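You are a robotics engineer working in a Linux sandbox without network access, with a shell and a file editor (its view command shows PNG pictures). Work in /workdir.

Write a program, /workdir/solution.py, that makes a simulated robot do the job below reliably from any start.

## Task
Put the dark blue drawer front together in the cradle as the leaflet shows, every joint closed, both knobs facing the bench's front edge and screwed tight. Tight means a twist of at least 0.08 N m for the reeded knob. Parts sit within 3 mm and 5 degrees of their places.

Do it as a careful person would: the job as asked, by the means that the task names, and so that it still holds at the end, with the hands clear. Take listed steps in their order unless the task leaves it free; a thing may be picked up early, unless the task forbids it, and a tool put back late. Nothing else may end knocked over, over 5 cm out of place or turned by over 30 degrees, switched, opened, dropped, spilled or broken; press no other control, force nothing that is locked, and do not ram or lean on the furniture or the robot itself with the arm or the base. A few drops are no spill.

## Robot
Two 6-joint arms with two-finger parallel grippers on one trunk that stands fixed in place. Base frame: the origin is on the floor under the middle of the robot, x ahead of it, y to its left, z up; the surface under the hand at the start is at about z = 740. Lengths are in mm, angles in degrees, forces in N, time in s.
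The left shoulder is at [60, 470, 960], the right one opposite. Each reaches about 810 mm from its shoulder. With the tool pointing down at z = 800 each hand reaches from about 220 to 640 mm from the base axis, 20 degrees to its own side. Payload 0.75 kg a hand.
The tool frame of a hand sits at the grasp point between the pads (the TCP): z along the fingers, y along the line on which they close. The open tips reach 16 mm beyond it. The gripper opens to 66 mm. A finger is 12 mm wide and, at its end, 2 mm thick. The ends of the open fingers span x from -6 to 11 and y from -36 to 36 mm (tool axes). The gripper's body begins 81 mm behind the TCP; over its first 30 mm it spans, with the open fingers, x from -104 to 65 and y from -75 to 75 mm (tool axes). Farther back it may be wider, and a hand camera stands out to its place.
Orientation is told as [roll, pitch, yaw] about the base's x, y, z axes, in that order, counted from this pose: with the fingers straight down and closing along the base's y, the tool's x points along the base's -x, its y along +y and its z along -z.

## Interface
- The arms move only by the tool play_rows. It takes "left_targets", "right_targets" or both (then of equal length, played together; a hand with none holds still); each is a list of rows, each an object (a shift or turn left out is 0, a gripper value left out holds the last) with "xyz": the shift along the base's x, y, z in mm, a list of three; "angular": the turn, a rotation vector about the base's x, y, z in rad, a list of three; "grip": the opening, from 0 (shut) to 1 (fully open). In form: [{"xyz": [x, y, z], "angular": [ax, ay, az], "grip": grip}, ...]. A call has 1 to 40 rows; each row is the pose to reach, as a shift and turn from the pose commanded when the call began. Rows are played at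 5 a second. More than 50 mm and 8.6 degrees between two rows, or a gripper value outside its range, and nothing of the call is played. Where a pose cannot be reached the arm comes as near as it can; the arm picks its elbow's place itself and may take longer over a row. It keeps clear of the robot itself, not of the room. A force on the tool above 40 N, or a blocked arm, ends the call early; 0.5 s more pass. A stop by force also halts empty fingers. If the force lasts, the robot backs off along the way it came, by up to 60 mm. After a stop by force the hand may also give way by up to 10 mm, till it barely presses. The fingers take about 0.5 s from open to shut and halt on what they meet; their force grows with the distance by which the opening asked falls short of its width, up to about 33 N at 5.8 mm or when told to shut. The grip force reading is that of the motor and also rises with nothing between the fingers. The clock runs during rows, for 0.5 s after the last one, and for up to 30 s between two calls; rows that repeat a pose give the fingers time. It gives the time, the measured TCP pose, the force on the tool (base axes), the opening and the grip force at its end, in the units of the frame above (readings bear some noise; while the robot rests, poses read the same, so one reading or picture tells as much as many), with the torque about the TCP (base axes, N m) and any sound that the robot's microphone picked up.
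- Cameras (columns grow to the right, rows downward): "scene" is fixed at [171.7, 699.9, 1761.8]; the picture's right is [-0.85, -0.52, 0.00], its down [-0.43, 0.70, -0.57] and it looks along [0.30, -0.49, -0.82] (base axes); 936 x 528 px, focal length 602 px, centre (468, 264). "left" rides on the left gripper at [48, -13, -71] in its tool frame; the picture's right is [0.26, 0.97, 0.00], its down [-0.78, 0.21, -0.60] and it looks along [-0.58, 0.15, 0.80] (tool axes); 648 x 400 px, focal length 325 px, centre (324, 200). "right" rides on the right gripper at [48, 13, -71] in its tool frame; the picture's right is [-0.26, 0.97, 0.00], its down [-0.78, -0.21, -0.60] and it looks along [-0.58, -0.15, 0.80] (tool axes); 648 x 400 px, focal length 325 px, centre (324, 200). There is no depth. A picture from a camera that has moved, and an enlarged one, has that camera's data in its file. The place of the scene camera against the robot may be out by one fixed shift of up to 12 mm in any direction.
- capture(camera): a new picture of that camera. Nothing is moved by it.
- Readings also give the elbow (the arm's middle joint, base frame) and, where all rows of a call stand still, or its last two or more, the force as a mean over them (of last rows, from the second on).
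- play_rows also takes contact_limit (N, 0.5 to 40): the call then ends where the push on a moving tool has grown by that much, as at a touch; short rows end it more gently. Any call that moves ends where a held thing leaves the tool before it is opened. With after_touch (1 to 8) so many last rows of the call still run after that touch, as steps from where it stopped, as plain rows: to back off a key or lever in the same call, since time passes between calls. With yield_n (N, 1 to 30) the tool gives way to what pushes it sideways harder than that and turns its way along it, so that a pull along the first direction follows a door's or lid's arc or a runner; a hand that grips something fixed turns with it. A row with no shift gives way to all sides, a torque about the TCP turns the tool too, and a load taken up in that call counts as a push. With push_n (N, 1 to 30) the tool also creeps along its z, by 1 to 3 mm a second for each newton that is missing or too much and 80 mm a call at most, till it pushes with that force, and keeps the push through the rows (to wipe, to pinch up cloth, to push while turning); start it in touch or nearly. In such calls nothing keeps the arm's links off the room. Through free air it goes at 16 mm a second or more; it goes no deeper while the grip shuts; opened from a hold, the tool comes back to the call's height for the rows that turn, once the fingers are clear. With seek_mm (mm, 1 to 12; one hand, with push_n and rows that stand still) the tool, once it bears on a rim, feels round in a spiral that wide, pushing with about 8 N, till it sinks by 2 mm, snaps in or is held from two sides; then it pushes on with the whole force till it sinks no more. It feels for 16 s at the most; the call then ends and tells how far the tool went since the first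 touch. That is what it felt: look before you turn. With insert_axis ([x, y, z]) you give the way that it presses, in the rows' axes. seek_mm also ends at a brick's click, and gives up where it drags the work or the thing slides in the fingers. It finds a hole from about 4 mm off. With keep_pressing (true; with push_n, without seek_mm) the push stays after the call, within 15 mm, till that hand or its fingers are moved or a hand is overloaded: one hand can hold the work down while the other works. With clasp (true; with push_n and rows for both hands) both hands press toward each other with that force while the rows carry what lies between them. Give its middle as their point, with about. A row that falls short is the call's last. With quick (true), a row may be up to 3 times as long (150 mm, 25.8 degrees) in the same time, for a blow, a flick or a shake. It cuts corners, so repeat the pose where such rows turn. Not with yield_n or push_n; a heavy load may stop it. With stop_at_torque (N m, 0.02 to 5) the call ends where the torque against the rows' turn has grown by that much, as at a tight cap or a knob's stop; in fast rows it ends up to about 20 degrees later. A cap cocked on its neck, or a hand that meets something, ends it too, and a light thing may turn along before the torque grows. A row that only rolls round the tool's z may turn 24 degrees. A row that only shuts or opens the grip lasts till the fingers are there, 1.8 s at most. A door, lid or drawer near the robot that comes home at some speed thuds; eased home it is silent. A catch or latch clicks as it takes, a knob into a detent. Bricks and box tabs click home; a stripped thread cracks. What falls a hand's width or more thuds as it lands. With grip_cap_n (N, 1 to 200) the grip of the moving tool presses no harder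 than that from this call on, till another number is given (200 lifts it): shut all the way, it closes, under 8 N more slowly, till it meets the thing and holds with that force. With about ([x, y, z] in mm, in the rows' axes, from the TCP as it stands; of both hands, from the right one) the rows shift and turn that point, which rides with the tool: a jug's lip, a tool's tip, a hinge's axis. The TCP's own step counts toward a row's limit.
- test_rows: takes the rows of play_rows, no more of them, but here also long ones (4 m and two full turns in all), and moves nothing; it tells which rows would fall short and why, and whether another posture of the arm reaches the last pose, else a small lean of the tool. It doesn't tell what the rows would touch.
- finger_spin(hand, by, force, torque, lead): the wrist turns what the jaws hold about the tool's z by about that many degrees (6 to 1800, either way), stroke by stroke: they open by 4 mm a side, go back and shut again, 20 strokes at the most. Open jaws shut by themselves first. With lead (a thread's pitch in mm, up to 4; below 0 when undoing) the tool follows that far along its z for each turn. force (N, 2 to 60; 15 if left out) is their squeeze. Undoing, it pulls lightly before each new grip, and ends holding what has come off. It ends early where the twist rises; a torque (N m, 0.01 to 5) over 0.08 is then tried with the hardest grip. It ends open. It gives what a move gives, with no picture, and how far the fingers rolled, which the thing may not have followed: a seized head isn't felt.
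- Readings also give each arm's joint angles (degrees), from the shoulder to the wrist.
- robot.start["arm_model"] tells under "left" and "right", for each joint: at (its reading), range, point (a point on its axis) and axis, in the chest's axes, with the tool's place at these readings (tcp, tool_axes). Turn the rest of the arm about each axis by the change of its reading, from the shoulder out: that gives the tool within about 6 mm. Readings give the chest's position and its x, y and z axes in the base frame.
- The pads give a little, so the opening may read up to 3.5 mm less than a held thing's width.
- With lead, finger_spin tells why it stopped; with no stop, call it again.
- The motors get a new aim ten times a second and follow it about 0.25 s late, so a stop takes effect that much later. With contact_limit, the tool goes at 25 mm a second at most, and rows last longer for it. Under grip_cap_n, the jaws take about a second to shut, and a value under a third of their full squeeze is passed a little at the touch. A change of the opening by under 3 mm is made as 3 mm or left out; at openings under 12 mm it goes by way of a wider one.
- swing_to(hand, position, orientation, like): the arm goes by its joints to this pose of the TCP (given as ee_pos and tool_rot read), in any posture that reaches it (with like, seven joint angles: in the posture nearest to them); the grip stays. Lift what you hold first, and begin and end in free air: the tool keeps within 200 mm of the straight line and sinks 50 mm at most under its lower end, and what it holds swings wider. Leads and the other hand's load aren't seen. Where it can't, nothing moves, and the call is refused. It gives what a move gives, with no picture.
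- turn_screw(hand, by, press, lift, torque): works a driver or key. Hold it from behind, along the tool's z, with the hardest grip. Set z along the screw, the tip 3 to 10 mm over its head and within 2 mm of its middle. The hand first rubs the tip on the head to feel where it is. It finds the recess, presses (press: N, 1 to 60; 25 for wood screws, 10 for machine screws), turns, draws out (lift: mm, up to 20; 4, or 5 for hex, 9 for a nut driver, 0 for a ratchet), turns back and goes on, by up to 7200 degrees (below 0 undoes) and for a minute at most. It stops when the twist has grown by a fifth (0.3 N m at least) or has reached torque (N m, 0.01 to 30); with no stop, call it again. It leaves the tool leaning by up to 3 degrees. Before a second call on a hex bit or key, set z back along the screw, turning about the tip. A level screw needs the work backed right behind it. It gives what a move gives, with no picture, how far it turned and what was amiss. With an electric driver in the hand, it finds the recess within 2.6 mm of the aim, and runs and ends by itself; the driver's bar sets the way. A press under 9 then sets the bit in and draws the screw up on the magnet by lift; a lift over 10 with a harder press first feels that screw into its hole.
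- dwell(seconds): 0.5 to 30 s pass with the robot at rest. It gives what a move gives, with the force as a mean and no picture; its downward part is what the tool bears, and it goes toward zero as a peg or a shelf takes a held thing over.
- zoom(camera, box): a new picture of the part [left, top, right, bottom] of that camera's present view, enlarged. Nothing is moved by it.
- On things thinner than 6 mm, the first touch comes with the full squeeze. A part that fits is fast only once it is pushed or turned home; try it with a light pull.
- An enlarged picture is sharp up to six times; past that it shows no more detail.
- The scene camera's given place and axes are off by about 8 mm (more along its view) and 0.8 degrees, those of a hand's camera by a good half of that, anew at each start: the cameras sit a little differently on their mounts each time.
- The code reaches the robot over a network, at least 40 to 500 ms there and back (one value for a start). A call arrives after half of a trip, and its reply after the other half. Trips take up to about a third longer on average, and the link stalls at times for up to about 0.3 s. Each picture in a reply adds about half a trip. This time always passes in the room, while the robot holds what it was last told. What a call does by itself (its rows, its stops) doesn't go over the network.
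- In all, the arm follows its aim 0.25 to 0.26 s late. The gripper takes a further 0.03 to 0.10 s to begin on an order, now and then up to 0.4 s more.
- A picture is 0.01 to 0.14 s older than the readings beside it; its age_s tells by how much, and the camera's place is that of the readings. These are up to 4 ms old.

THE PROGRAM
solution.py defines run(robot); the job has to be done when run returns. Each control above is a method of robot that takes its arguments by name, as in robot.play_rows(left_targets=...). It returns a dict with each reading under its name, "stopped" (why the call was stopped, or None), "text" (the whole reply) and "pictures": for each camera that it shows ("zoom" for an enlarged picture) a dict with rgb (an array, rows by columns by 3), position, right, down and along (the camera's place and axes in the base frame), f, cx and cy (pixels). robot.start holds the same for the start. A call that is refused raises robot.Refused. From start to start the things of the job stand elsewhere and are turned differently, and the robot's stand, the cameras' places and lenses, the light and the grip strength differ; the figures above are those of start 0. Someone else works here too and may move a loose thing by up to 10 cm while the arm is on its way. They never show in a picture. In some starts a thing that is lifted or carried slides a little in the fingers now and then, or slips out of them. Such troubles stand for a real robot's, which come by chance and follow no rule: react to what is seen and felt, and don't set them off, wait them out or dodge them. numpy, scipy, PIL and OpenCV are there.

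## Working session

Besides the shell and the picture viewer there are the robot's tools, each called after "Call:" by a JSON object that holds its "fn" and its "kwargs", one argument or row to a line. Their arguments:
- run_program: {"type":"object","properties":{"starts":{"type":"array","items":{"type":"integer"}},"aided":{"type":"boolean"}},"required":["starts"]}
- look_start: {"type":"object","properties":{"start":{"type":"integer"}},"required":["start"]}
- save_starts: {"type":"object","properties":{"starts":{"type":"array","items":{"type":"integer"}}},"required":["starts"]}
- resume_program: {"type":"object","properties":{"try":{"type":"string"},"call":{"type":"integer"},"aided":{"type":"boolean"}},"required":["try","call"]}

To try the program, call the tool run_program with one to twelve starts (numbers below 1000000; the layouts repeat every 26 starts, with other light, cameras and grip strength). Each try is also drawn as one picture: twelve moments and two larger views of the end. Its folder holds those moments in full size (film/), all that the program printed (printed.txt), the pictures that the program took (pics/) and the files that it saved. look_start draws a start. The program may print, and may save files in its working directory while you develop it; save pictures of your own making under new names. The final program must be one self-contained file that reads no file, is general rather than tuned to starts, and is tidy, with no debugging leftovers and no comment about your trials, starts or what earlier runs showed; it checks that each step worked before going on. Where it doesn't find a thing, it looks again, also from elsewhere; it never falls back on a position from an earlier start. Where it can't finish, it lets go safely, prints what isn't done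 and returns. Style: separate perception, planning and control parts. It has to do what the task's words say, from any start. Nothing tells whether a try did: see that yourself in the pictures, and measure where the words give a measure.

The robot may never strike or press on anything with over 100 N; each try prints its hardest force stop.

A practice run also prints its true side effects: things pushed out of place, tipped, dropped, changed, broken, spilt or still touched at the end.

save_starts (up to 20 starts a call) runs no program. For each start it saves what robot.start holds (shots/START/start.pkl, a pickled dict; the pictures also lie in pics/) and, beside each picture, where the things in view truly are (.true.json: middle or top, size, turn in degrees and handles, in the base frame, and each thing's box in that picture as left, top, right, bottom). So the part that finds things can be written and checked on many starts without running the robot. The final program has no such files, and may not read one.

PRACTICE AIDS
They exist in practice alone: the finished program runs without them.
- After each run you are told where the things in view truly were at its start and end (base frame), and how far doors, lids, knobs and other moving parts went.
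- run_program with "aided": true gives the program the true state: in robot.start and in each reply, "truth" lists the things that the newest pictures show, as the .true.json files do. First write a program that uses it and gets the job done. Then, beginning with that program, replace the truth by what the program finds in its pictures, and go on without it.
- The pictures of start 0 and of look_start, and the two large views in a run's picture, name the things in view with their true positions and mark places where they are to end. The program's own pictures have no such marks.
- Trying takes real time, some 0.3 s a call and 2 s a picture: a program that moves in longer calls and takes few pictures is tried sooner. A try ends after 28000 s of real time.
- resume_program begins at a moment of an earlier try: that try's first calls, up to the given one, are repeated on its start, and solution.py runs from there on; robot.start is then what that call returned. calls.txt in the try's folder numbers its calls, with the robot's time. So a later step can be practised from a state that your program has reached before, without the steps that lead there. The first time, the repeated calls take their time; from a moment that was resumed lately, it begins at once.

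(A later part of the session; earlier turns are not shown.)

View /tmp/a.png

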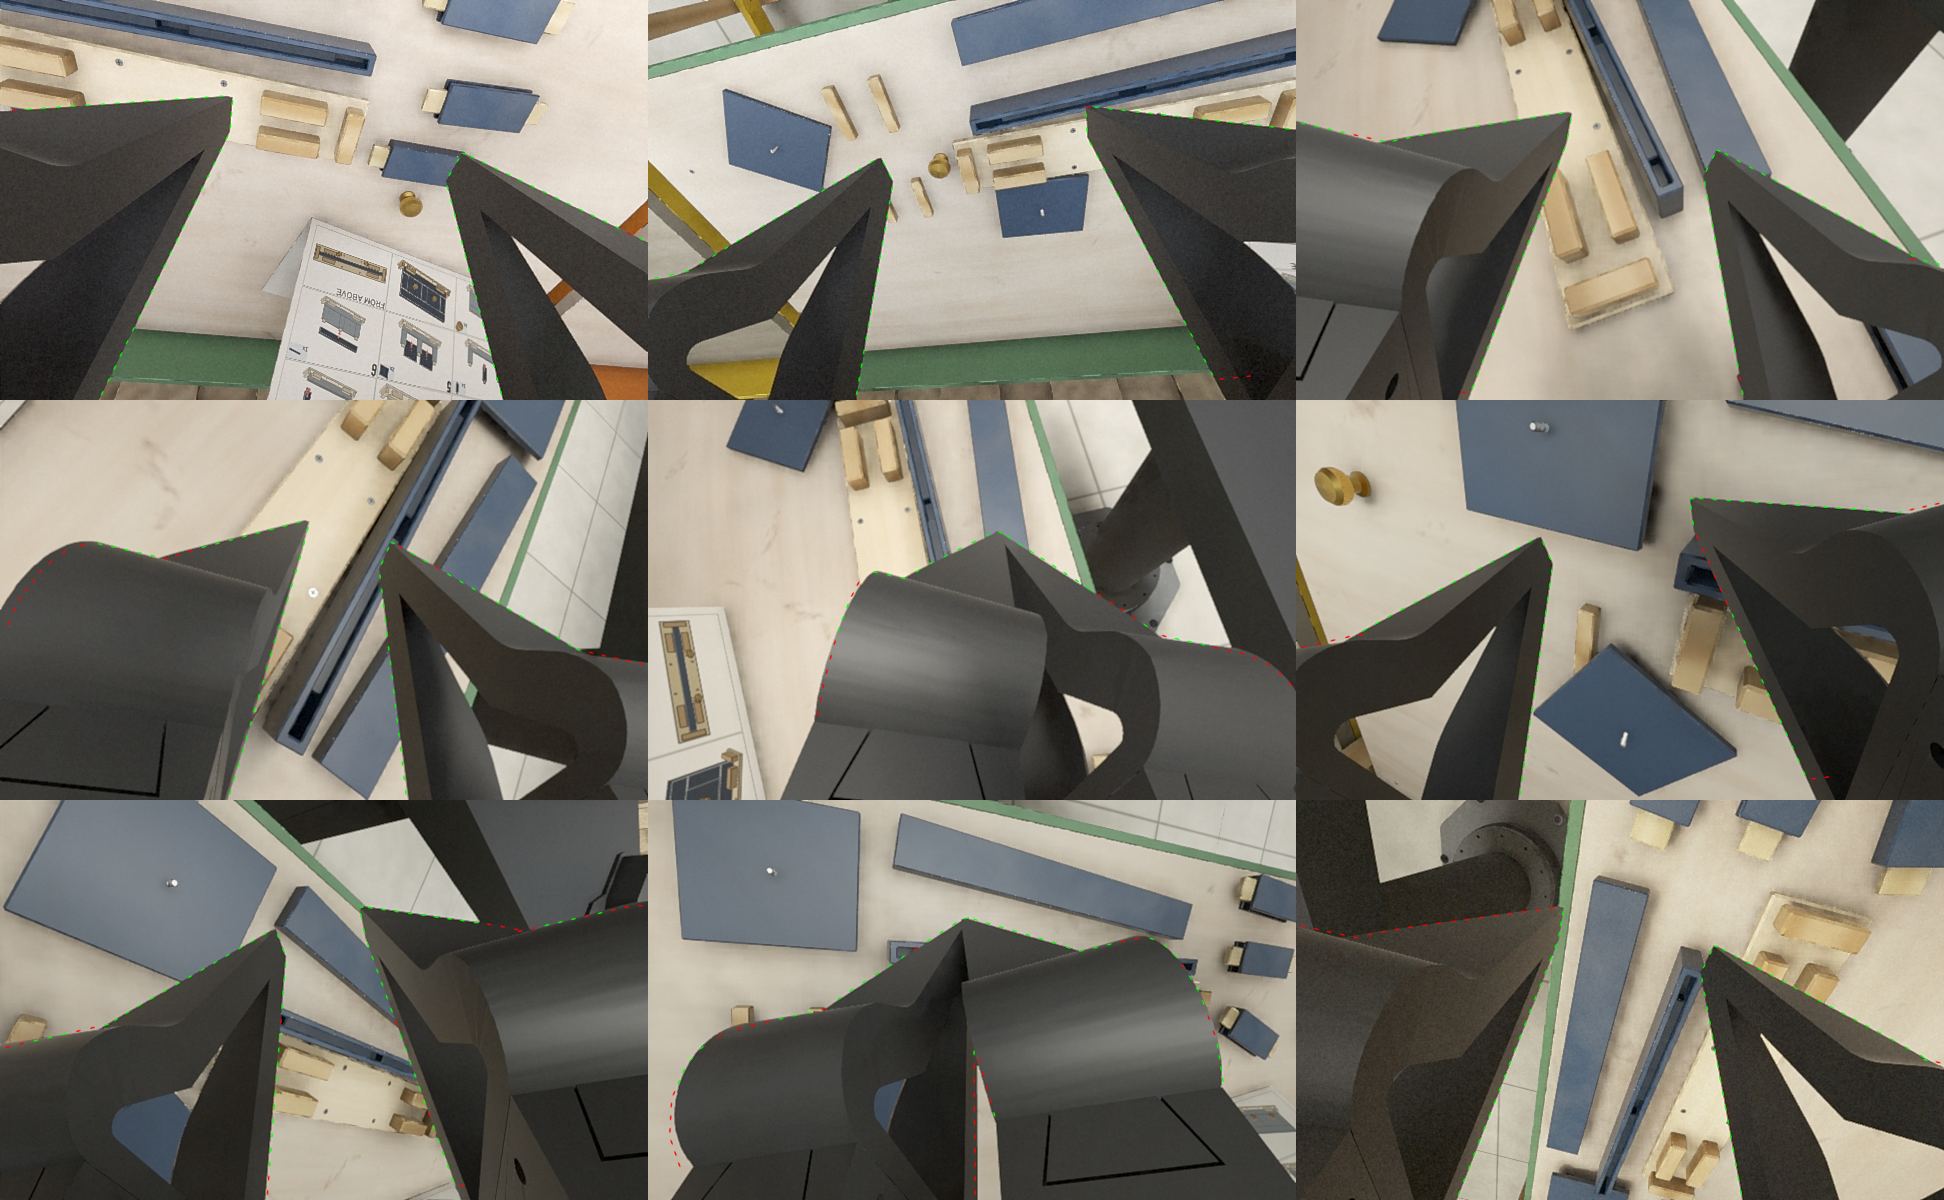

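```bash
cd /workdir; ls; ls dev exp runs; cat dev/a_geom.py dev/b_parts.py
```

```text
b.sh
dev
exp
mont.py
pics
runs
shots
solution.py
start0
dev:
a_geom.py
b_parts.py
base0.py
c_edges.py
d_belief.py

exp:
an1.py
common.py
e1.py
e2.py
e3.py
finger.pkl
fitfinger.py
off.py

runs:
003_start0
004_start0
005_start0
006_start18
006_start22
006_start3
006_start7
007_start3
"""Puts a frame-and-panel drawer front together in its cradle and screws both knobs on.

The file has five parts: geometry, the models of things and robot, perception, planning and
control. Lengths are in mm and angles in radians; a pose is a 4 x 4 matrix.
"""
import os

os.environ.setdefault("OPENBLAS_NUM_THREADS", "1")

import itertools

import cv2
import numpy as np
from scipy.spatial import ConvexHull

cv2.setNumThreads(1)

# ======================================================================================
# Geometry
# ======================================================================================

DEG = np.pi / 180
EX, EY, EZ = np.eye(3)


def unit(v):
    v = np.asarray(v, float)
    return v / np.linalg.norm(v, axis=-1, keepdims=True)


def cross(a, b):
    a, b = np.asarray(a), np.asarray(b)
    i, j = [1, 2, 0], [2, 0, 1]
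    return a[..., i] * b[..., j] - a[..., j] * b[..., i]


def rot_x(a):
    c, s = np.cos(a), np.sin(a)
    return np.array([[1, 0, 0], [0, c, -s], [0, s, c]])


def rot_y(a):
    c, s = np.cos(a), np.sin(a)
    return np.array([[c, 0, s], [0, 1, 0], [-s, 0, c]])


def rot_z(a):
    c, s = np.cos(a), np.sin(a)
    return np.array([[c, -s, 0], [s, c, 0], [0, 0, 1]])


def rotation(vector):
    return cv2.Rodrigues(np.array(vector, float))[0]


def rotation_vector(R):
    if np.trace(R) < -0.9:
        return cv2.Rodrigues(np.array(R))[0].ravel()
    v = np.array([R[2, 1] - R[1, 2], R[0, 2] - R[2, 0], R[1, 0] - R[0, 1]]) / 2
    sine = np.linalg.norm(v)
    return v if sine < 1e-9 else v * np.arctan2(sine, (np.trace(R) - 1) / 2) / sine


def pose(R=None, p=(0, 0, 0)):
    T = np.eye(4)
    if R is not None:
        T[:3, :3] = R
    T[:3, 3] = p
    return T


def inverse(T):
    return pose(T[:3, :3].T, -T[:3, :3].T @ T[:3, 3])


def apply(T, points):
    return np.asarray(points) @ T[:3, :3].T + T[:3, 3]


def shifted(T, by):
    """The pose T, shifted along the axes that it is given in."""
    return pose(T[:3, :3], T[:3, 3] + by)


def axes_from(z, y):
    """The rotation with this z axis whose y axis is nearest to y."""
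    z = unit(z)
    x = unit(cross(y, z))
    return np.array([x, cross(z, x), z]).T


def gap(A, B):
    """The distance and the angle between two poses."""
    cosine = (np.trace(A[:3, :3].T @ B[:3, :3]) - 1) / 2
    return np.linalg.norm(A[:3, 3] - B[:3, 3]), np.arccos(np.clip(cosine, -1, 1))


def blend(A, B, t):
    turn = rotation(t * rotation_vector(B[:3, :3] @ A[:3, :3].T))
    return pose(turn @ A[:3, :3], A[:3, 3] + t * (B[:3, 3] - A[:3, 3]))


def twists(T):
    """Columns: the twists (turn, shift of the origin) of turning about and shifting along T's axes."""
    R, p = T[:3, :3], T[:3, 3]
    J = np.zeros((6, 6))
    J[:3, :3] = J[3:, 3:] = R
    J[3:, :3] = cross(p, R.T).T
    return J


class Solid:
    """A convex body: the hull of some points, with the material that it shows."""

    def __init__(self, points, material, creases=()):
        self.points, self.material = np.asarray(points, float), material
        hull = ConvexHull(self.points)
        _, first, face = np.unique(np.round(hull.equations, 5) + 0.0, axis=0, return_index=True,
                                   return_inverse=True)
        face = face.ravel()
        self.planes = hull.equations[first]
        self.edges = np.array([(*np.delete(corners, k), face[t], face[other])
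                               for t, corners in enumerate(hull.simplices)
                               for k, other in enumerate(hull.neighbors[t]) if face[t] < face[other]])
        self.creases = creases
        self.centre = (self.points.min(0) + self.points.max(0)) / 2
        self.radius = np.linalg.norm(self.points - self.centre, axis=1).max()


def box(size, centre=(0, 0, 0), material=None, bevel=0.0):
    """A box with bevelled edges; its creases run along the middles of the bevels."""
    half, centre = np.array(size) / 2, np.array(centre, float)
    signs = np.array(list(itertools.product((-1, 1), repeat=3)))
    if not bevel:
        return Solid(signs * half + centre, material)
    points = np.vstack([signs * (half - bevel * (1 - axis)) for axis in np.eye(3)]) + centre
    creases = []
    for (a, b, c), s, t in itertools.product(((EX, EY, EZ), (EY, EZ, EX), (EZ, EX, EY)), (-1, 1), (-1, 1)):
        middle = centre + (s * b + t * c) * (half - bevel / 2)
        reach = a * (half - bevel)
        creases.append((middle - reach, middle + reach, s * b, t * c))
    return Solid(points, material, creases)


def turned(profile, material, sides=24):
    """A body of revolution about z from (radius, height) pairs."""
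    a = np.arange(sides) * 2 * np.pi / sides
    return Solid(np.vstack([np.c_[r * np.cos(a), r * np.sin(a), np.full(sides, z)] for r, z in profile]),
                 material)


class Shape:
    """Solids that move together. The first `sharp` of them are exact enough to be measured by."""

    def __init__(self, solids, sharp=None):
        self.solids = solids
        self.points = np.vstack([s.points for s in solids])
        rows = []
        for k, s in enumerate(solids[:sharp]):
            for i, j, a, b in s.edges:
                rows.append(np.r_[s.points[i], s.points[j], s.planes[a, :3], s.planes[b, :3], k, 0])
            rows += [np.r_[np.concatenate(crease), k, 1] for crease in s.creases]
        rows = np.array(rows).reshape(-1, 14)
        self.starts, self.ends, self.normal_a, self.normal_b = np.split(rows[:, :12], 4, axis=1)
        self.owner, self.is_crease = rows[:, 12].astype(int), rows[:, 13] > 0


# ======================================================================================
# Models: the robot
# ======================================================================================

SIDE = {"left": -1, "right": 1}
UPPER_ARM, ELBOW_OFFSET, FOREARM, HAND_LENGTH = 305.85, 11.23 * DEG, 300.0, 199.7
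JOINT_LOW = np.array([-175, -104, 2, -175, -105, -175]) * DEG
JOINT_HIGH = np.array([175, 70, 178, 175, 126, 175]) * DEG
TOOL_DOWN = np.diag([-1.0, 1.0, -1.0])
FULL_OPENING = 66.0


def other(hand):
    return "left" if hand == "right" else "right"


def shoulder(hand):
    return np.array([60.0, -470.0 * SIDE[hand], 960.0])


class Posture:
    """An arm at the joint angles q: its elbow, wrist, tool pose and joint axes."""

    def __init__(self, hand, q):
        s = SIDE[hand]
        heading = rot_z(s * q[0])
        upper = heading @ rot_y(q[1] + ELBOW_OFFSET)
        fore = heading @ rot_y(q[1] + q[2])
        rolled = fore @ rot_z(s * q[3])
        tool = rolled @ rot_y(q[4]) @ rot_z(s * q[5])
        self.hand, self.q, self.shoulder = hand, q, shoulder(hand)
        self.elbow = self.shoulder + UPPER_ARM * upper[:, 2]
        self.wrist = self.elbow + FOREARM * fore[:, 2]
        self.tool = pose(tool, self.wrist + HAND_LENGTH * tool[:, 2])
        self.upper_frame, self.fore_frame = pose(upper, self.shoulder), pose(rolled, self.elbow)
        self.axes = np.array([s * EZ, heading[:, 1], heading[:, 1], s * fore[:, 2], rolled[:, 1], s * tool[:, 2]])
        self.pivots = np.array([self.shoulder, self.shoulder, self.elbow, self.wrist, self.wrist, self.wrist])

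    def twists(self):
        return np.hstack([self.axes, cross(self.pivots, self.axes)]).T

    def weight_torques(self, load=0.0, load_at=(0, 0, 0)):
        """What the arm's weight and a load (kg, at a point in tool axes) ask of each joint, in N m."""
        masses = ((0.8, (self.shoulder + self.elbow) / 2, 2),
                  (0.75, 0.45 * self.elbow + 0.55 * self.wrist, 3),
                  (0.75, apply(self.tool, (-8, 0, -120)), 6),
                  (load, apply(self.tool, load_at), 6))
        torques = np.zeros(6)
        for mass, centre, joints in masses:
            torques[:joints] -= 9.81e-3 * mass * cross(self.axes, centre - self.pivots)[:joints, 2]
        return torques


def joint_angles(hand, tool):
    """The joint angles for a tool pose, elbow up and wrist unflipped; None if it is too far."""
    s = SIDE[hand]
    w = tool[:3, 3] - HAND_LENGTH * tool[:3, 2] - shoulder(hand)
    d = np.sqrt(w @ w)
    if not 60 < d < UPPER_ARM + FOREARM - 0.01:
        return None
    heading = np.arctan2(w[1], w[0])
    lift = (np.arctan2(np.hypot(w[0], w[1]), w[2]) - ELBOW_OFFSET
            - np.arccos((UPPER_ARM ** 2 + d * d - FOREARM ** 2) / (2 * UPPER_ARM * d)))
    bend = np.arccos((d * d - UPPER_ARM ** 2 - FOREARM ** 2) / (2 * UPPER_ARM * FOREARM)) + ELBOW_OFFSET
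    M = (rot_z(heading) @ rot_y(lift + bend)).T @ tool[:3, :3]
    return np.array([s * heading, lift, bend, s * np.arctan2(M[1, 2], M[0, 2]),
                     np.arccos(min(1.0, max(-1.0, M[2, 2]))), s * np.arctan2(M[2, 1], -M[2, 0])])


def tool_reading(reply, hand):
    roll, pitch, yaw = np.array(reply[hand + "_tool_rot"]) * DEG
    return pose(rot_z(yaw) @ rot_y(pitch) @ rot_x(roll) @ TOOL_DOWN, reply[hand + "_ee_pos"])


def camera_reading(picture):
    return pose(axes_from(picture["along"], picture["down"]), picture["position"])


def nominal_mount(hand):
    """Where the hand's camera should sit in tool axes."""
    s = SIDE[hand]
    return pose(axes_from((-0.5761, -0.1529 * s, 0.803), (-0.7761, -0.206 * s, -0.596)), (47.8, 13.0 * s, -71.0))


# ======================================================================================
# Models: what things look like
# ======================================================================================

PAINT, WOOD, PLY, BENCH, BRASS, STEEL, ROBOT, GREEN, UNKNOWN = range(9)


def contrast_table():
    """Weights of the change in brightness, warmth and green on passing from one material to another."""
    table = np.zeros((9, 9, 3))
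    pairs = {(PAINT, BENCH): (0.9, 0.4, 0), (PAINT, PLY): (0.8, 0.5, 0), (PAINT, WOOD): (0.6, 0.7, 0),
             (PAINT, BRASS): (0.1, 1.2, 0), (PAINT, STEEL): (1.0, 0.3, 0), (PAINT, GREEN): (0.6, 0.4, 1.5),
             (WOOD, BENCH): (0, -2.0, 0), (WOOD, PLY): (0.4, -1.8, 0), (PLY, BENCH): (0, -3.0, 0),
             (BRASS, BENCH): (0.4, -1.2, 0), (BRASS, PLY): (0.6, -1.2, 0), (STEEL, PLY): (0.8, 1.2, 0),
             (ROBOT, BENCH): (1.0, 0, 0), (ROBOT, PLY): (1.0, 0.2, 0), (ROBOT, WOOD): (0.8, 0.5, 0),
             (ROBOT, BRASS): (0.2, 1.0, 0), (GREEN, BENCH): (0.5, 0.3, -1.8)}
    for (a, b), weights in pairs.items():
        table[a, b], table[b, a] = weights, -np.array(weights)
    return table


CONTRAST = contrast_table()
```

```bash
cd /workdir; cat dev/c_edges.py dev/d_belief.py
```

```text
# ======================================================================================
# Perception: pictures, and the edges that a model should show in them
# ======================================================================================


class Picture:
    """A picture as two channels, brightness and warmth (red less blue), in units of the bench's brightness."""

    def __init__(self, raw, balance=None):
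        rgb = raw["rgb"].astype(np.float32)
        sparse = rgb[::4, ::4].reshape(-1, 3)
        level = sparse.mean(1)
        if balance is None:
            light = sparse[(level >= np.percentile(level, 75)) & (sparse.max(1) < 252)]
            balance = np.median(light / light.mean(1, keepdims=True), axis=0) if len(light) else np.ones(3)
        self.balance = balance
        mix = np.array([[1 / 3, 1 / 3, 1 / 3], [1, 0, -1], [-0.5, 1, -0.5]]) / balance
        mix /= max(np.percentile(level, 90), 110)
        self.channels = cv2.GaussianBlur(cv2.transform(rgb, mix.astype(np.float32)), (0, 0), 0.7)
        self.f, self.centre = raw["f"], np.array([raw["cx"], raw["cy"]]) - 0.5
        self.size = np.array(rgb.shape[1::-1])

    def pixels(self, camera, points):
        """Where points appear for a camera pose, and their depths."""
        local = (np.asarray(points) - camera[:3, 3]) @ camera[:3, :3]
        return self.f * local[..., :2] / np.maximum(local[..., 2:], 1e-3) + self.centre, local[..., 2]

    def rays(self, camera, pixels):
        """The lines of sight through pixels, scaled to a depth of 1."""
        flat = (pixels - self.centre) / self.f
        return np.concatenate([flat, np.ones_like(flat[..., :1])], axis=-1) @ camera[:3, :3].T

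    def shows(self, pixels, margin=0):
        return np.all((pixels >= margin) & (pixels <= self.size - 1 - margin), axis=-1)

    def read(self, pixels):
        return cv2.remap(self.channels, pixels.astype(np.float32), None, cv2.INTER_LINEAR,
                         borderMode=cv2.BORDER_REPLICATE)


def first_hits(eye, rays, placed):
    """For rays from the eye: the depth, body number, solid number and material of what each meets first."""
    depth = np.full(len(rays), np.inf)
    body, part, material = np.full((3, len(rays)), -1)
    directions = unit(rays)
    for b, (T, shape) in enumerate(placed):
        origin = (eye - T[:3, 3]) @ T[:3, :3]
        local = None
        for k, solid in enumerate(shape.solids):
            to_centre = T[:3, :3] @ (solid.centre - origin)
            beyond = to_centre @ to_centre - solid.radius ** 2
            near = np.flatnonzero(directions @ to_centre > (np.sqrt(beyond) if beyond > 0 else -np.inf))
            if not len(near):
                continue
            if local is None:
                local = rays @ T[:3, :3]
            slope = solid.planes[:, :3] @ local[near].T
            slope[slope == 0] = 1e-12
            t = -(solid.planes[:, :3] @ origin + solid.planes[:, 3])[:, None] / slope
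            enter = np.where(slope < 0, t, -np.inf).max(0)
            hit = (enter < np.where(slope > 0, t, np.inf).min(0)) & (enter > 0) & (enter < depth[near])
            near = near[hit]
            depth[near], body[near], part[near], material[near] = enter[hit], b, k, solid.material
    return depth, body, part, material


class Edges:
    """Points on the visible edges of some bodies in one picture, and what the picture shows across them."""

    CANDIDATES = 3

    def __init__(self, picture, camera, placed, wanted, spacing):
        self.picture = picture
        rows = np.vstack([np.zeros((0, 12))] + [self._sample(camera, *placed[b], b, spacing) for b in wanted])
        self.local, points, tangents = rows[:, 0:3], rows[:, 3:6], rows[:, 6:9]
        self.body, solid, crease = rows[:, 9].astype(int), rows[:, 10].astype(int), rows[:, 11] > 0
        self.pixels, self.depth = picture.pixels(camera, points)
        along = unit(picture.pixels(camera, points + 0.1 * tangents)[0] - self.pixels)
        self.normal = np.c_[along[:, 1], -along[:, 0]]
        keep = self._classify(camera, placed, points, solid, crease)
        for name in ("local", "body", "pixels", "depth", "normal", "weights", "blur", "firm"):
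            setattr(self, name, getattr(self, name)[keep])

    def _sample(self, camera, T, shape, number, spacing):
        """Rows of local point, point, tangent, body, solid and crease flag, evenly spaced in the picture."""
        picture = self.picture
        relative = inverse(camera) @ T
        sight = unit(inverse(relative)[:3, 3] - (shape.starts + shape.ends) / 2)
        a, b = (sight * shape.normal_a).sum(1), (sight * shape.normal_b).sum(1)
        chosen = np.flatnonzero(np.where(shape.is_crease, np.minimum(a, b) > 0.2, a * b < 0))
        flip = np.sign((cross(shape.normal_a + shape.normal_b, shape.ends - shape.starts) * -sight).sum(1))[chosen]
        start, end = shape.starts[chosen], shape.ends[chosen]
        p, q = apply(relative, start), apply(relative, end)
        low, high = -picture.centre / picture.f, (picture.size - 1 - picture.centre) / picture.f
        walls = np.array([[1, 0, -low[0]], [0, 1, -low[1]], [-1, 0, high[0]], [0, -1, high[1]]])
        dp, dq = p @ walls.T, q @ walls.T
        crossing = dp / np.where(dp == dq, 1e-12, dp - dq)
        t0, t1 = np.where(dp < 0, crossing, 0).max(1), np.where(dq < 0, crossing, 1).min(1)
        inside = (t0 < t1) & ~((dp < 0) & (dq < 0)).any(1)
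        p, q = p + t0[:, None] * (q - p), p + t1[:, None] * (q - p)
        zp, zq = np.maximum(p[:, 2], 1e-3), np.maximum(q[:, 2], 1e-3)
        length = picture.f * np.linalg.norm(p[:, :2] / zp[:, None] - q[:, :2] / zq[:, None], axis=1)
        count = np.where(inside, length / spacing + (chosen * 0.618) % 1, 0).astype(int)
        edge = np.repeat(np.arange(len(count)), count)
        s = (np.arange(len(edge)) - np.repeat(np.cumsum(count) - count, count) + 0.5) / count[edge]
        s = s * zp[edge] / (s * zp[edge] + (1 - s) * zq[edge])
        span = (end - start)[edge]
        local = start[edge] + (t0[edge] + s * (t1 - t0)[edge])[:, None] * span
        tangents = unit(span) @ T[:3, :3].T * np.where(flip[edge] < 0, -1, 1)[:, None]
        return np.c_[local, apply(T, local), tangents, np.full(len(edge), number),
                     shape.owner[chosen][edge], shape.is_crease[chosen][edge]]

    def _classify(self, camera, placed, points, solid, crease):
        """Finds what lies on both sides of each point, and from that the change of colour to expect."""
        n = len(points)
        side = np.vstack([self.pixels - 1.5 * self.normal, self.pixels + 3.0 * self.normal])
        depth, body, part, material = first_hits(camera[:3, 3], self.picture.rays(camera, side), placed)
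        own = (body == np.tile(self.body, 2)) & (part == np.tile(solid, 2))
        inner, outer, behind = material[:n], material[n:], depth[n:] - self.depth
        slack = 2 + 8 * self.depth / self.picture.f
        keep = own[:n] & self.picture.shows(self.pixels, 3) & np.where(crease, own[n:], behind > -slack)
        keep &= crease | (inner != outer) | (behind > 5)
        self.weights = CONTRAST[inner, outer]
        self.firm = self.weights.any(1)
        keep &= self.firm | np.isin(inner, (PAINT, WOOD))
        self.blur = np.where(crease, 0.5, np.where(self.firm, 0.08, 0.3))
        self.blur[(behind < slack) & ~crease] = 0.4
        return keep

    def strength(self, change):
        """How well changes of colour (one row of them for each point) agree with the expected ones."""
        expected = (change * self.weights[:, None]).sum(-1)
        return np.where(self.firm[:, None], expected, 1.2 * np.hypot(change[..., 0], change[..., 1]))

    def search(self, reach, spacing):
        """Finds the clearest few edges within reach (pixels) along each point's normal."""
        steps = np.arange(-reach - 2, reach + 3)
        line = self.pixels[:, None] + steps[:, None] * self.normal[:, None]
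        along = (self.normal[:, ::-1] * (1, -1))[:, None] * min(spacing / 4, 2.0)
        profile = sum(self.picture.read(line + k * along) for k in (-1, 0, 1)) / 3
        response = self.strength(profile[:, 2:] - profile[:, :-2])
        before, here, after = response[:, :-2], response[:, 1:-1], response[:, 2:]
        peak = (here >= before) & (here > after) & (here > 0.035) & self.picture.shows(line[:, 2:-2], 1)
        score = np.where(peak, here, 0)
        best = np.argsort(-score, axis=1)[:, :self.CANDIDATES]
        fraction = 0.5 * (after - before) / np.maximum(2 * here - before - after, 1e-6)
        self.offsets = np.take_along_axis(steps[2:-2] + np.clip(fraction, -0.5, 0.5), best, 1)
        score = np.take_along_axis(score, best, 1)
        self.scores = np.minimum(score / 0.12, 1) * score / np.maximum(score[:, :1], 1e-6)

    def linearise(self, camera, poses):
        """Each point's shift in the picture since it was sampled, and the twist rates of both its coordinates."""
        points = np.zeros_like(self.local)
        for b in np.unique(self.body):
            points[self.body == b] = apply(poses[b], self.local[self.body == b])
        pixels, depth = self.picture.pixels(camera, points)
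        flat = (pixels - self.picture.centre) / self.picture.f
        rate = (camera[:3, :2].T - flat[:, :, None] * camera[:3, 2]) * (self.picture.f / depth)[:, None, None]
        return pixels - self.pixels, np.concatenate([cross(points[:, None], rate), rate], axis=-1)

    def misfit(self, shift, tolerance):
        """The way from each point to its likeliest edge, in pixels, and how far that edge is trusted."""
        ways = self.offsets - (shift * self.normal).sum(1)[:, None]
        trust = self.scores / (1 + (ways / tolerance[:, None]) ** 2) ** 2
        best = trust.argmax(1)[:, None]
        return np.take_along_axis(ways, best, 1)[:, 0], np.take_along_axis(trust, best, 1)[:, 0]


# ======================================================================================
# Perception: the joint estimate of all poses and of the robot's own errors
# ======================================================================================


class Belief:
    """Named values (poses or vectors) with one covariance. A pose varies by a turn and shift in its own axes."""

    def __init__(self):
        self.values, self.slots, self.cov = {}, {}, np.zeros((0, 0))

    def put(self, name, value, sigma):
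        """Sets a value that owes nothing to the others; sigma is a vector or a root of its covariance."""
        self.drop(name)
        root = np.diag(sigma) if np.ndim(sigma) == 1 else sigma
        n, size = len(self.cov), len(root)
        self.values[name], self.slots[name] = value, slice(n, n + size)
        self.cov = np.pad(self.cov, (0, size))
        self.cov[n:, n:] = root @ root.T

    def drop(self, name):
        if name in self.slots:
            gone = self.slots.pop(name)
            size = gone.stop - gone.start
            del self.values[name]
            self.cov = np.delete(np.delete(self.cov, gone, 0), gone, 1)
            self.slots = {key: slice(s.start - size, s.stop - size) if s.start > gone.start else s
                          for key, s in self.slots.items()}

    def loosen(self, name, sigma):
        root = np.diag(sigma) if np.ndim(sigma) == 1 else sigma
        self.cov[self.slots[name], self.slots[name]] += root @ root.T

    def follow(self, name, source, keep, sigma):
        """Adds a vector that keeps a share of another one, and is as uncertain as sigma without it."""
        self.put(name, keep * self.values[source], sigma * np.sqrt(1 - keep ** 2))
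        new, old = self.slots[name], self.slots[source]
        self.cov[new, new] += np.outer(keep, keep) * self.cov[old, old]
        self.cov[new, :new.start] = keep[:, None] * self.cov[old, :new.start]
        self.cov[:new.start, new] = self.cov[new, :new.start].T

    def varied(self, step):
        values = {}
        for name, value in self.values.items():
            part = step[self.slots[name]]
            values[name] = value + part if value.ndim == 1 else value @ pose(rotation(part[:3]), part[3:])
        return values

    def state(self):
        return dict(self.values), dict(self.slots), self.cov.copy()

    def restore(self, state):
        self.values, self.slots, self.cov = dict(state[0]), dict(state[1]), state[2].copy()

    def locate(self, frame, values=None, known=None):
        """A frame's pose, and its twist for a change of each of the belief's numbers."""
        known = {} if known is None else known
        if frame not in known:
            if frame is None:
                known[frame] = np.eye(4), np.zeros((6, len(self.cov)))
            else:
                values = values or self.values
                known[frame] = frame.place(values, self.slots, *self.locate(frame.parent, values, known))
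        return known[frame]

    def pose(self, frame):
        return self.locate(frame)[0]

    def doubt(self, frame, against=None):
        """The standard deviations of a frame's turn about and shift along its axes, relative to another."""
        T, J = self.locate(frame)
        J = np.linalg.solve(twists(T), J - self.locate(against)[1])
        return np.sqrt(np.maximum(((J @ self.cov) * J).sum(1), 0))


class Frame:
    """A frame that stands in its parent (None: the base) at a pose of the belief."""

    def __init__(self, name, parent=None):
        self.name, self.parent = name, parent

    def place(self, values, slots, T, J):
        T, J = T @ values[self.name], J.copy()
        J[:, slots[self.name]] += twists(T)
        return T, J


class View:
    """A picture with its camera's frame and the (frame, shape) pairs of all that may show in it."""

    def __init__(self, picture, camera, bodies):
        self.picture, self.camera, self.bodies = picture, camera, bodies


class Fit:
    """Moves the belief till the edges of the wanted frames lie on the edges in the views."""

    INDEPENDENT_POINTS = 30

    def __init__(self, belief, views, wanted, spacing=9):
        self.belief, self.views, self.wanted, self.spacing = belief, views, wanted, spacing
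        self.prior = np.linalg.inv(belief.cov)
        self.root = np.linalg.cholesky(belief.cov)
        self.step = np.zeros(len(belief.cov))
        self.information = self.prior
        self.counts = {frame: np.zeros(2) for frame in wanted}

    def run(self, sweep=True):
        self._sample()
        if sweep and self._sweep():
            self._sample()
        for reach, tolerances in ((8, (4.0, 2.5, 1.5)), (4, (1.2, 0.8, 0.7))):
            if reach == 4:
                self._sample()
            for edges in self.edges:
                edges.search(reach, self.spacing)
            for tolerance in tolerances:
                self._descend(tolerance)
        return self

    def support(self, frame):
        """The share of a frame's expected strong edge points that were found in place, and their number."""
        found, expected = self.counts[frame]
        return found / max(expected, 1), expected

    def surprise(self):
        return np.sqrt(self.step @ self.prior @ self.step)

    def accept(self):
        self.belief.values = self.belief.varied(self.step)
        cov = np.linalg.inv(self.information)
        self.belief.cov = (cov + cov.T) / 2

    def _placed(self):
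        values, known = self.belief.varied(self.step), {}
        return lambda frame: self.belief.locate(frame, values, known)

    def _sample(self):
        locate = self._placed()
        self.seen, self.edges = [], []
        for view in self.views:
            wanted = [b for b, (frame, _) in enumerate(view.bodies) if frame in self.wanted]
            placed = [(locate(frame)[0], shape) for frame, shape in view.bodies]
            edges = Edges(view.picture, locate(view.camera)[0], placed, wanted, self.spacing)
            if len(edges.body):
                self.seen.append(view)
                self.edges.append(edges)

    def _linearise(self, view, edges, locate):
        numbers = np.unique(edges.body)
        camera, camera_rate = locate(view.camera)
        shift, rates = edges.linearise(camera, {b: locate(view.bodies[b][0])[0] for b in numbers})
        return shift, rates, {b: locate(view.bodies[b][0])[1] - camera_rate for b in numbers}

    def _sweep(self):
        """Tries a grid along the belief's three most telling doubts; True if that moved the estimate."""
        locate, movers = self._placed(), []
        for view, edges in zip(self.seen, self.edges):
            _, rates, relative = self._linearise(view, edges, locate)
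            mover = np.zeros((len(rates), 2, len(self.step)))
            for b, J in relative.items():
                mover[edges.body == b] = rates[edges.body == b] @ (J @ self.root)
            movers.append(mover)
        if not movers:
            return False
        across = np.vstack([np.einsum("nc,nck->nk", e.normal, m) for e, m in zip(self.edges, movers)])
        _, sizes, modes = np.linalg.svd(across, full_matrices=False)
        sizes = sizes[:3] / np.sqrt(len(across))
        if sizes[0] < 2:
            return False
        pitch = max(1.5, (np.prod(np.maximum(6 * sizes, 2)) / 2500) ** (1 / len(sizes)))
        ticks = [np.arange(-int(3 * s / pitch), int(3 * s / pitch) + 1) * pitch / max(s, 1e-6) for s in sizes]
        grid = np.array(list(itertools.product(*ticks)))
        grid = grid[(grid ** 2).sum(1) < 10]
        score, count = np.zeros(len(grid)), 0
        for edges, mover in zip(self.edges, movers):
            places = edges.pixels[:, None] + np.einsum("nck,gk->ngc", mover @ modes[:len(sizes)].T, grid)
            half = edges.normal[:, None] * (0.8 + pitch * 0.8)
            change = edges.picture.read(places + half) - edges.picture.read(places - half)
            score += np.clip(edges.strength(change), 0, np.where(edges.firm, 0.3, 0.1)[:, None]).sum(0)
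            count += len(places)
        best = np.argmax(score / count - 0.002 * (grid ** 2).sum(1))
        self.step = self.step + self.root @ (grid[best] @ modes[:len(sizes)])
        return True

    def _descend(self, tolerance):
        locate = self._placed()
        information, pull = self.prior.copy(), -self.prior @ self.step
        self.counts = {frame: np.zeros(2) for frame in self.wanted}
        for view, edges in zip(self.seen, self.edges):
            shift, rates, relative = self._linearise(view, edges, locate)
            rows = np.einsum("nc,nck->nk", edges.normal, rates)
            noise = np.hypot(0.4, edges.blur * edges.picture.f / edges.depth)
            ways, trust = edges.misfit(shift, np.hypot(tolerance, 2 * noise))
            weight = trust / noise ** 2
            for b, J in relative.items():
                own = edges.body == b
                weighted = rows[own].T * weight[own] * min(1, self.INDEPENDENT_POINTS / own.sum())
                information += J.T @ (weighted @ rows[own]) @ J
                pull += J.T @ (weighted @ ways[own])
                self.counts[view.bodies[b][0]] += (trust[own & edges.firm] > 0.2).sum(), (own & edges.firm).sum()
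        self.information = information
        self.step = self.step + np.linalg.solve(information, pull)
```

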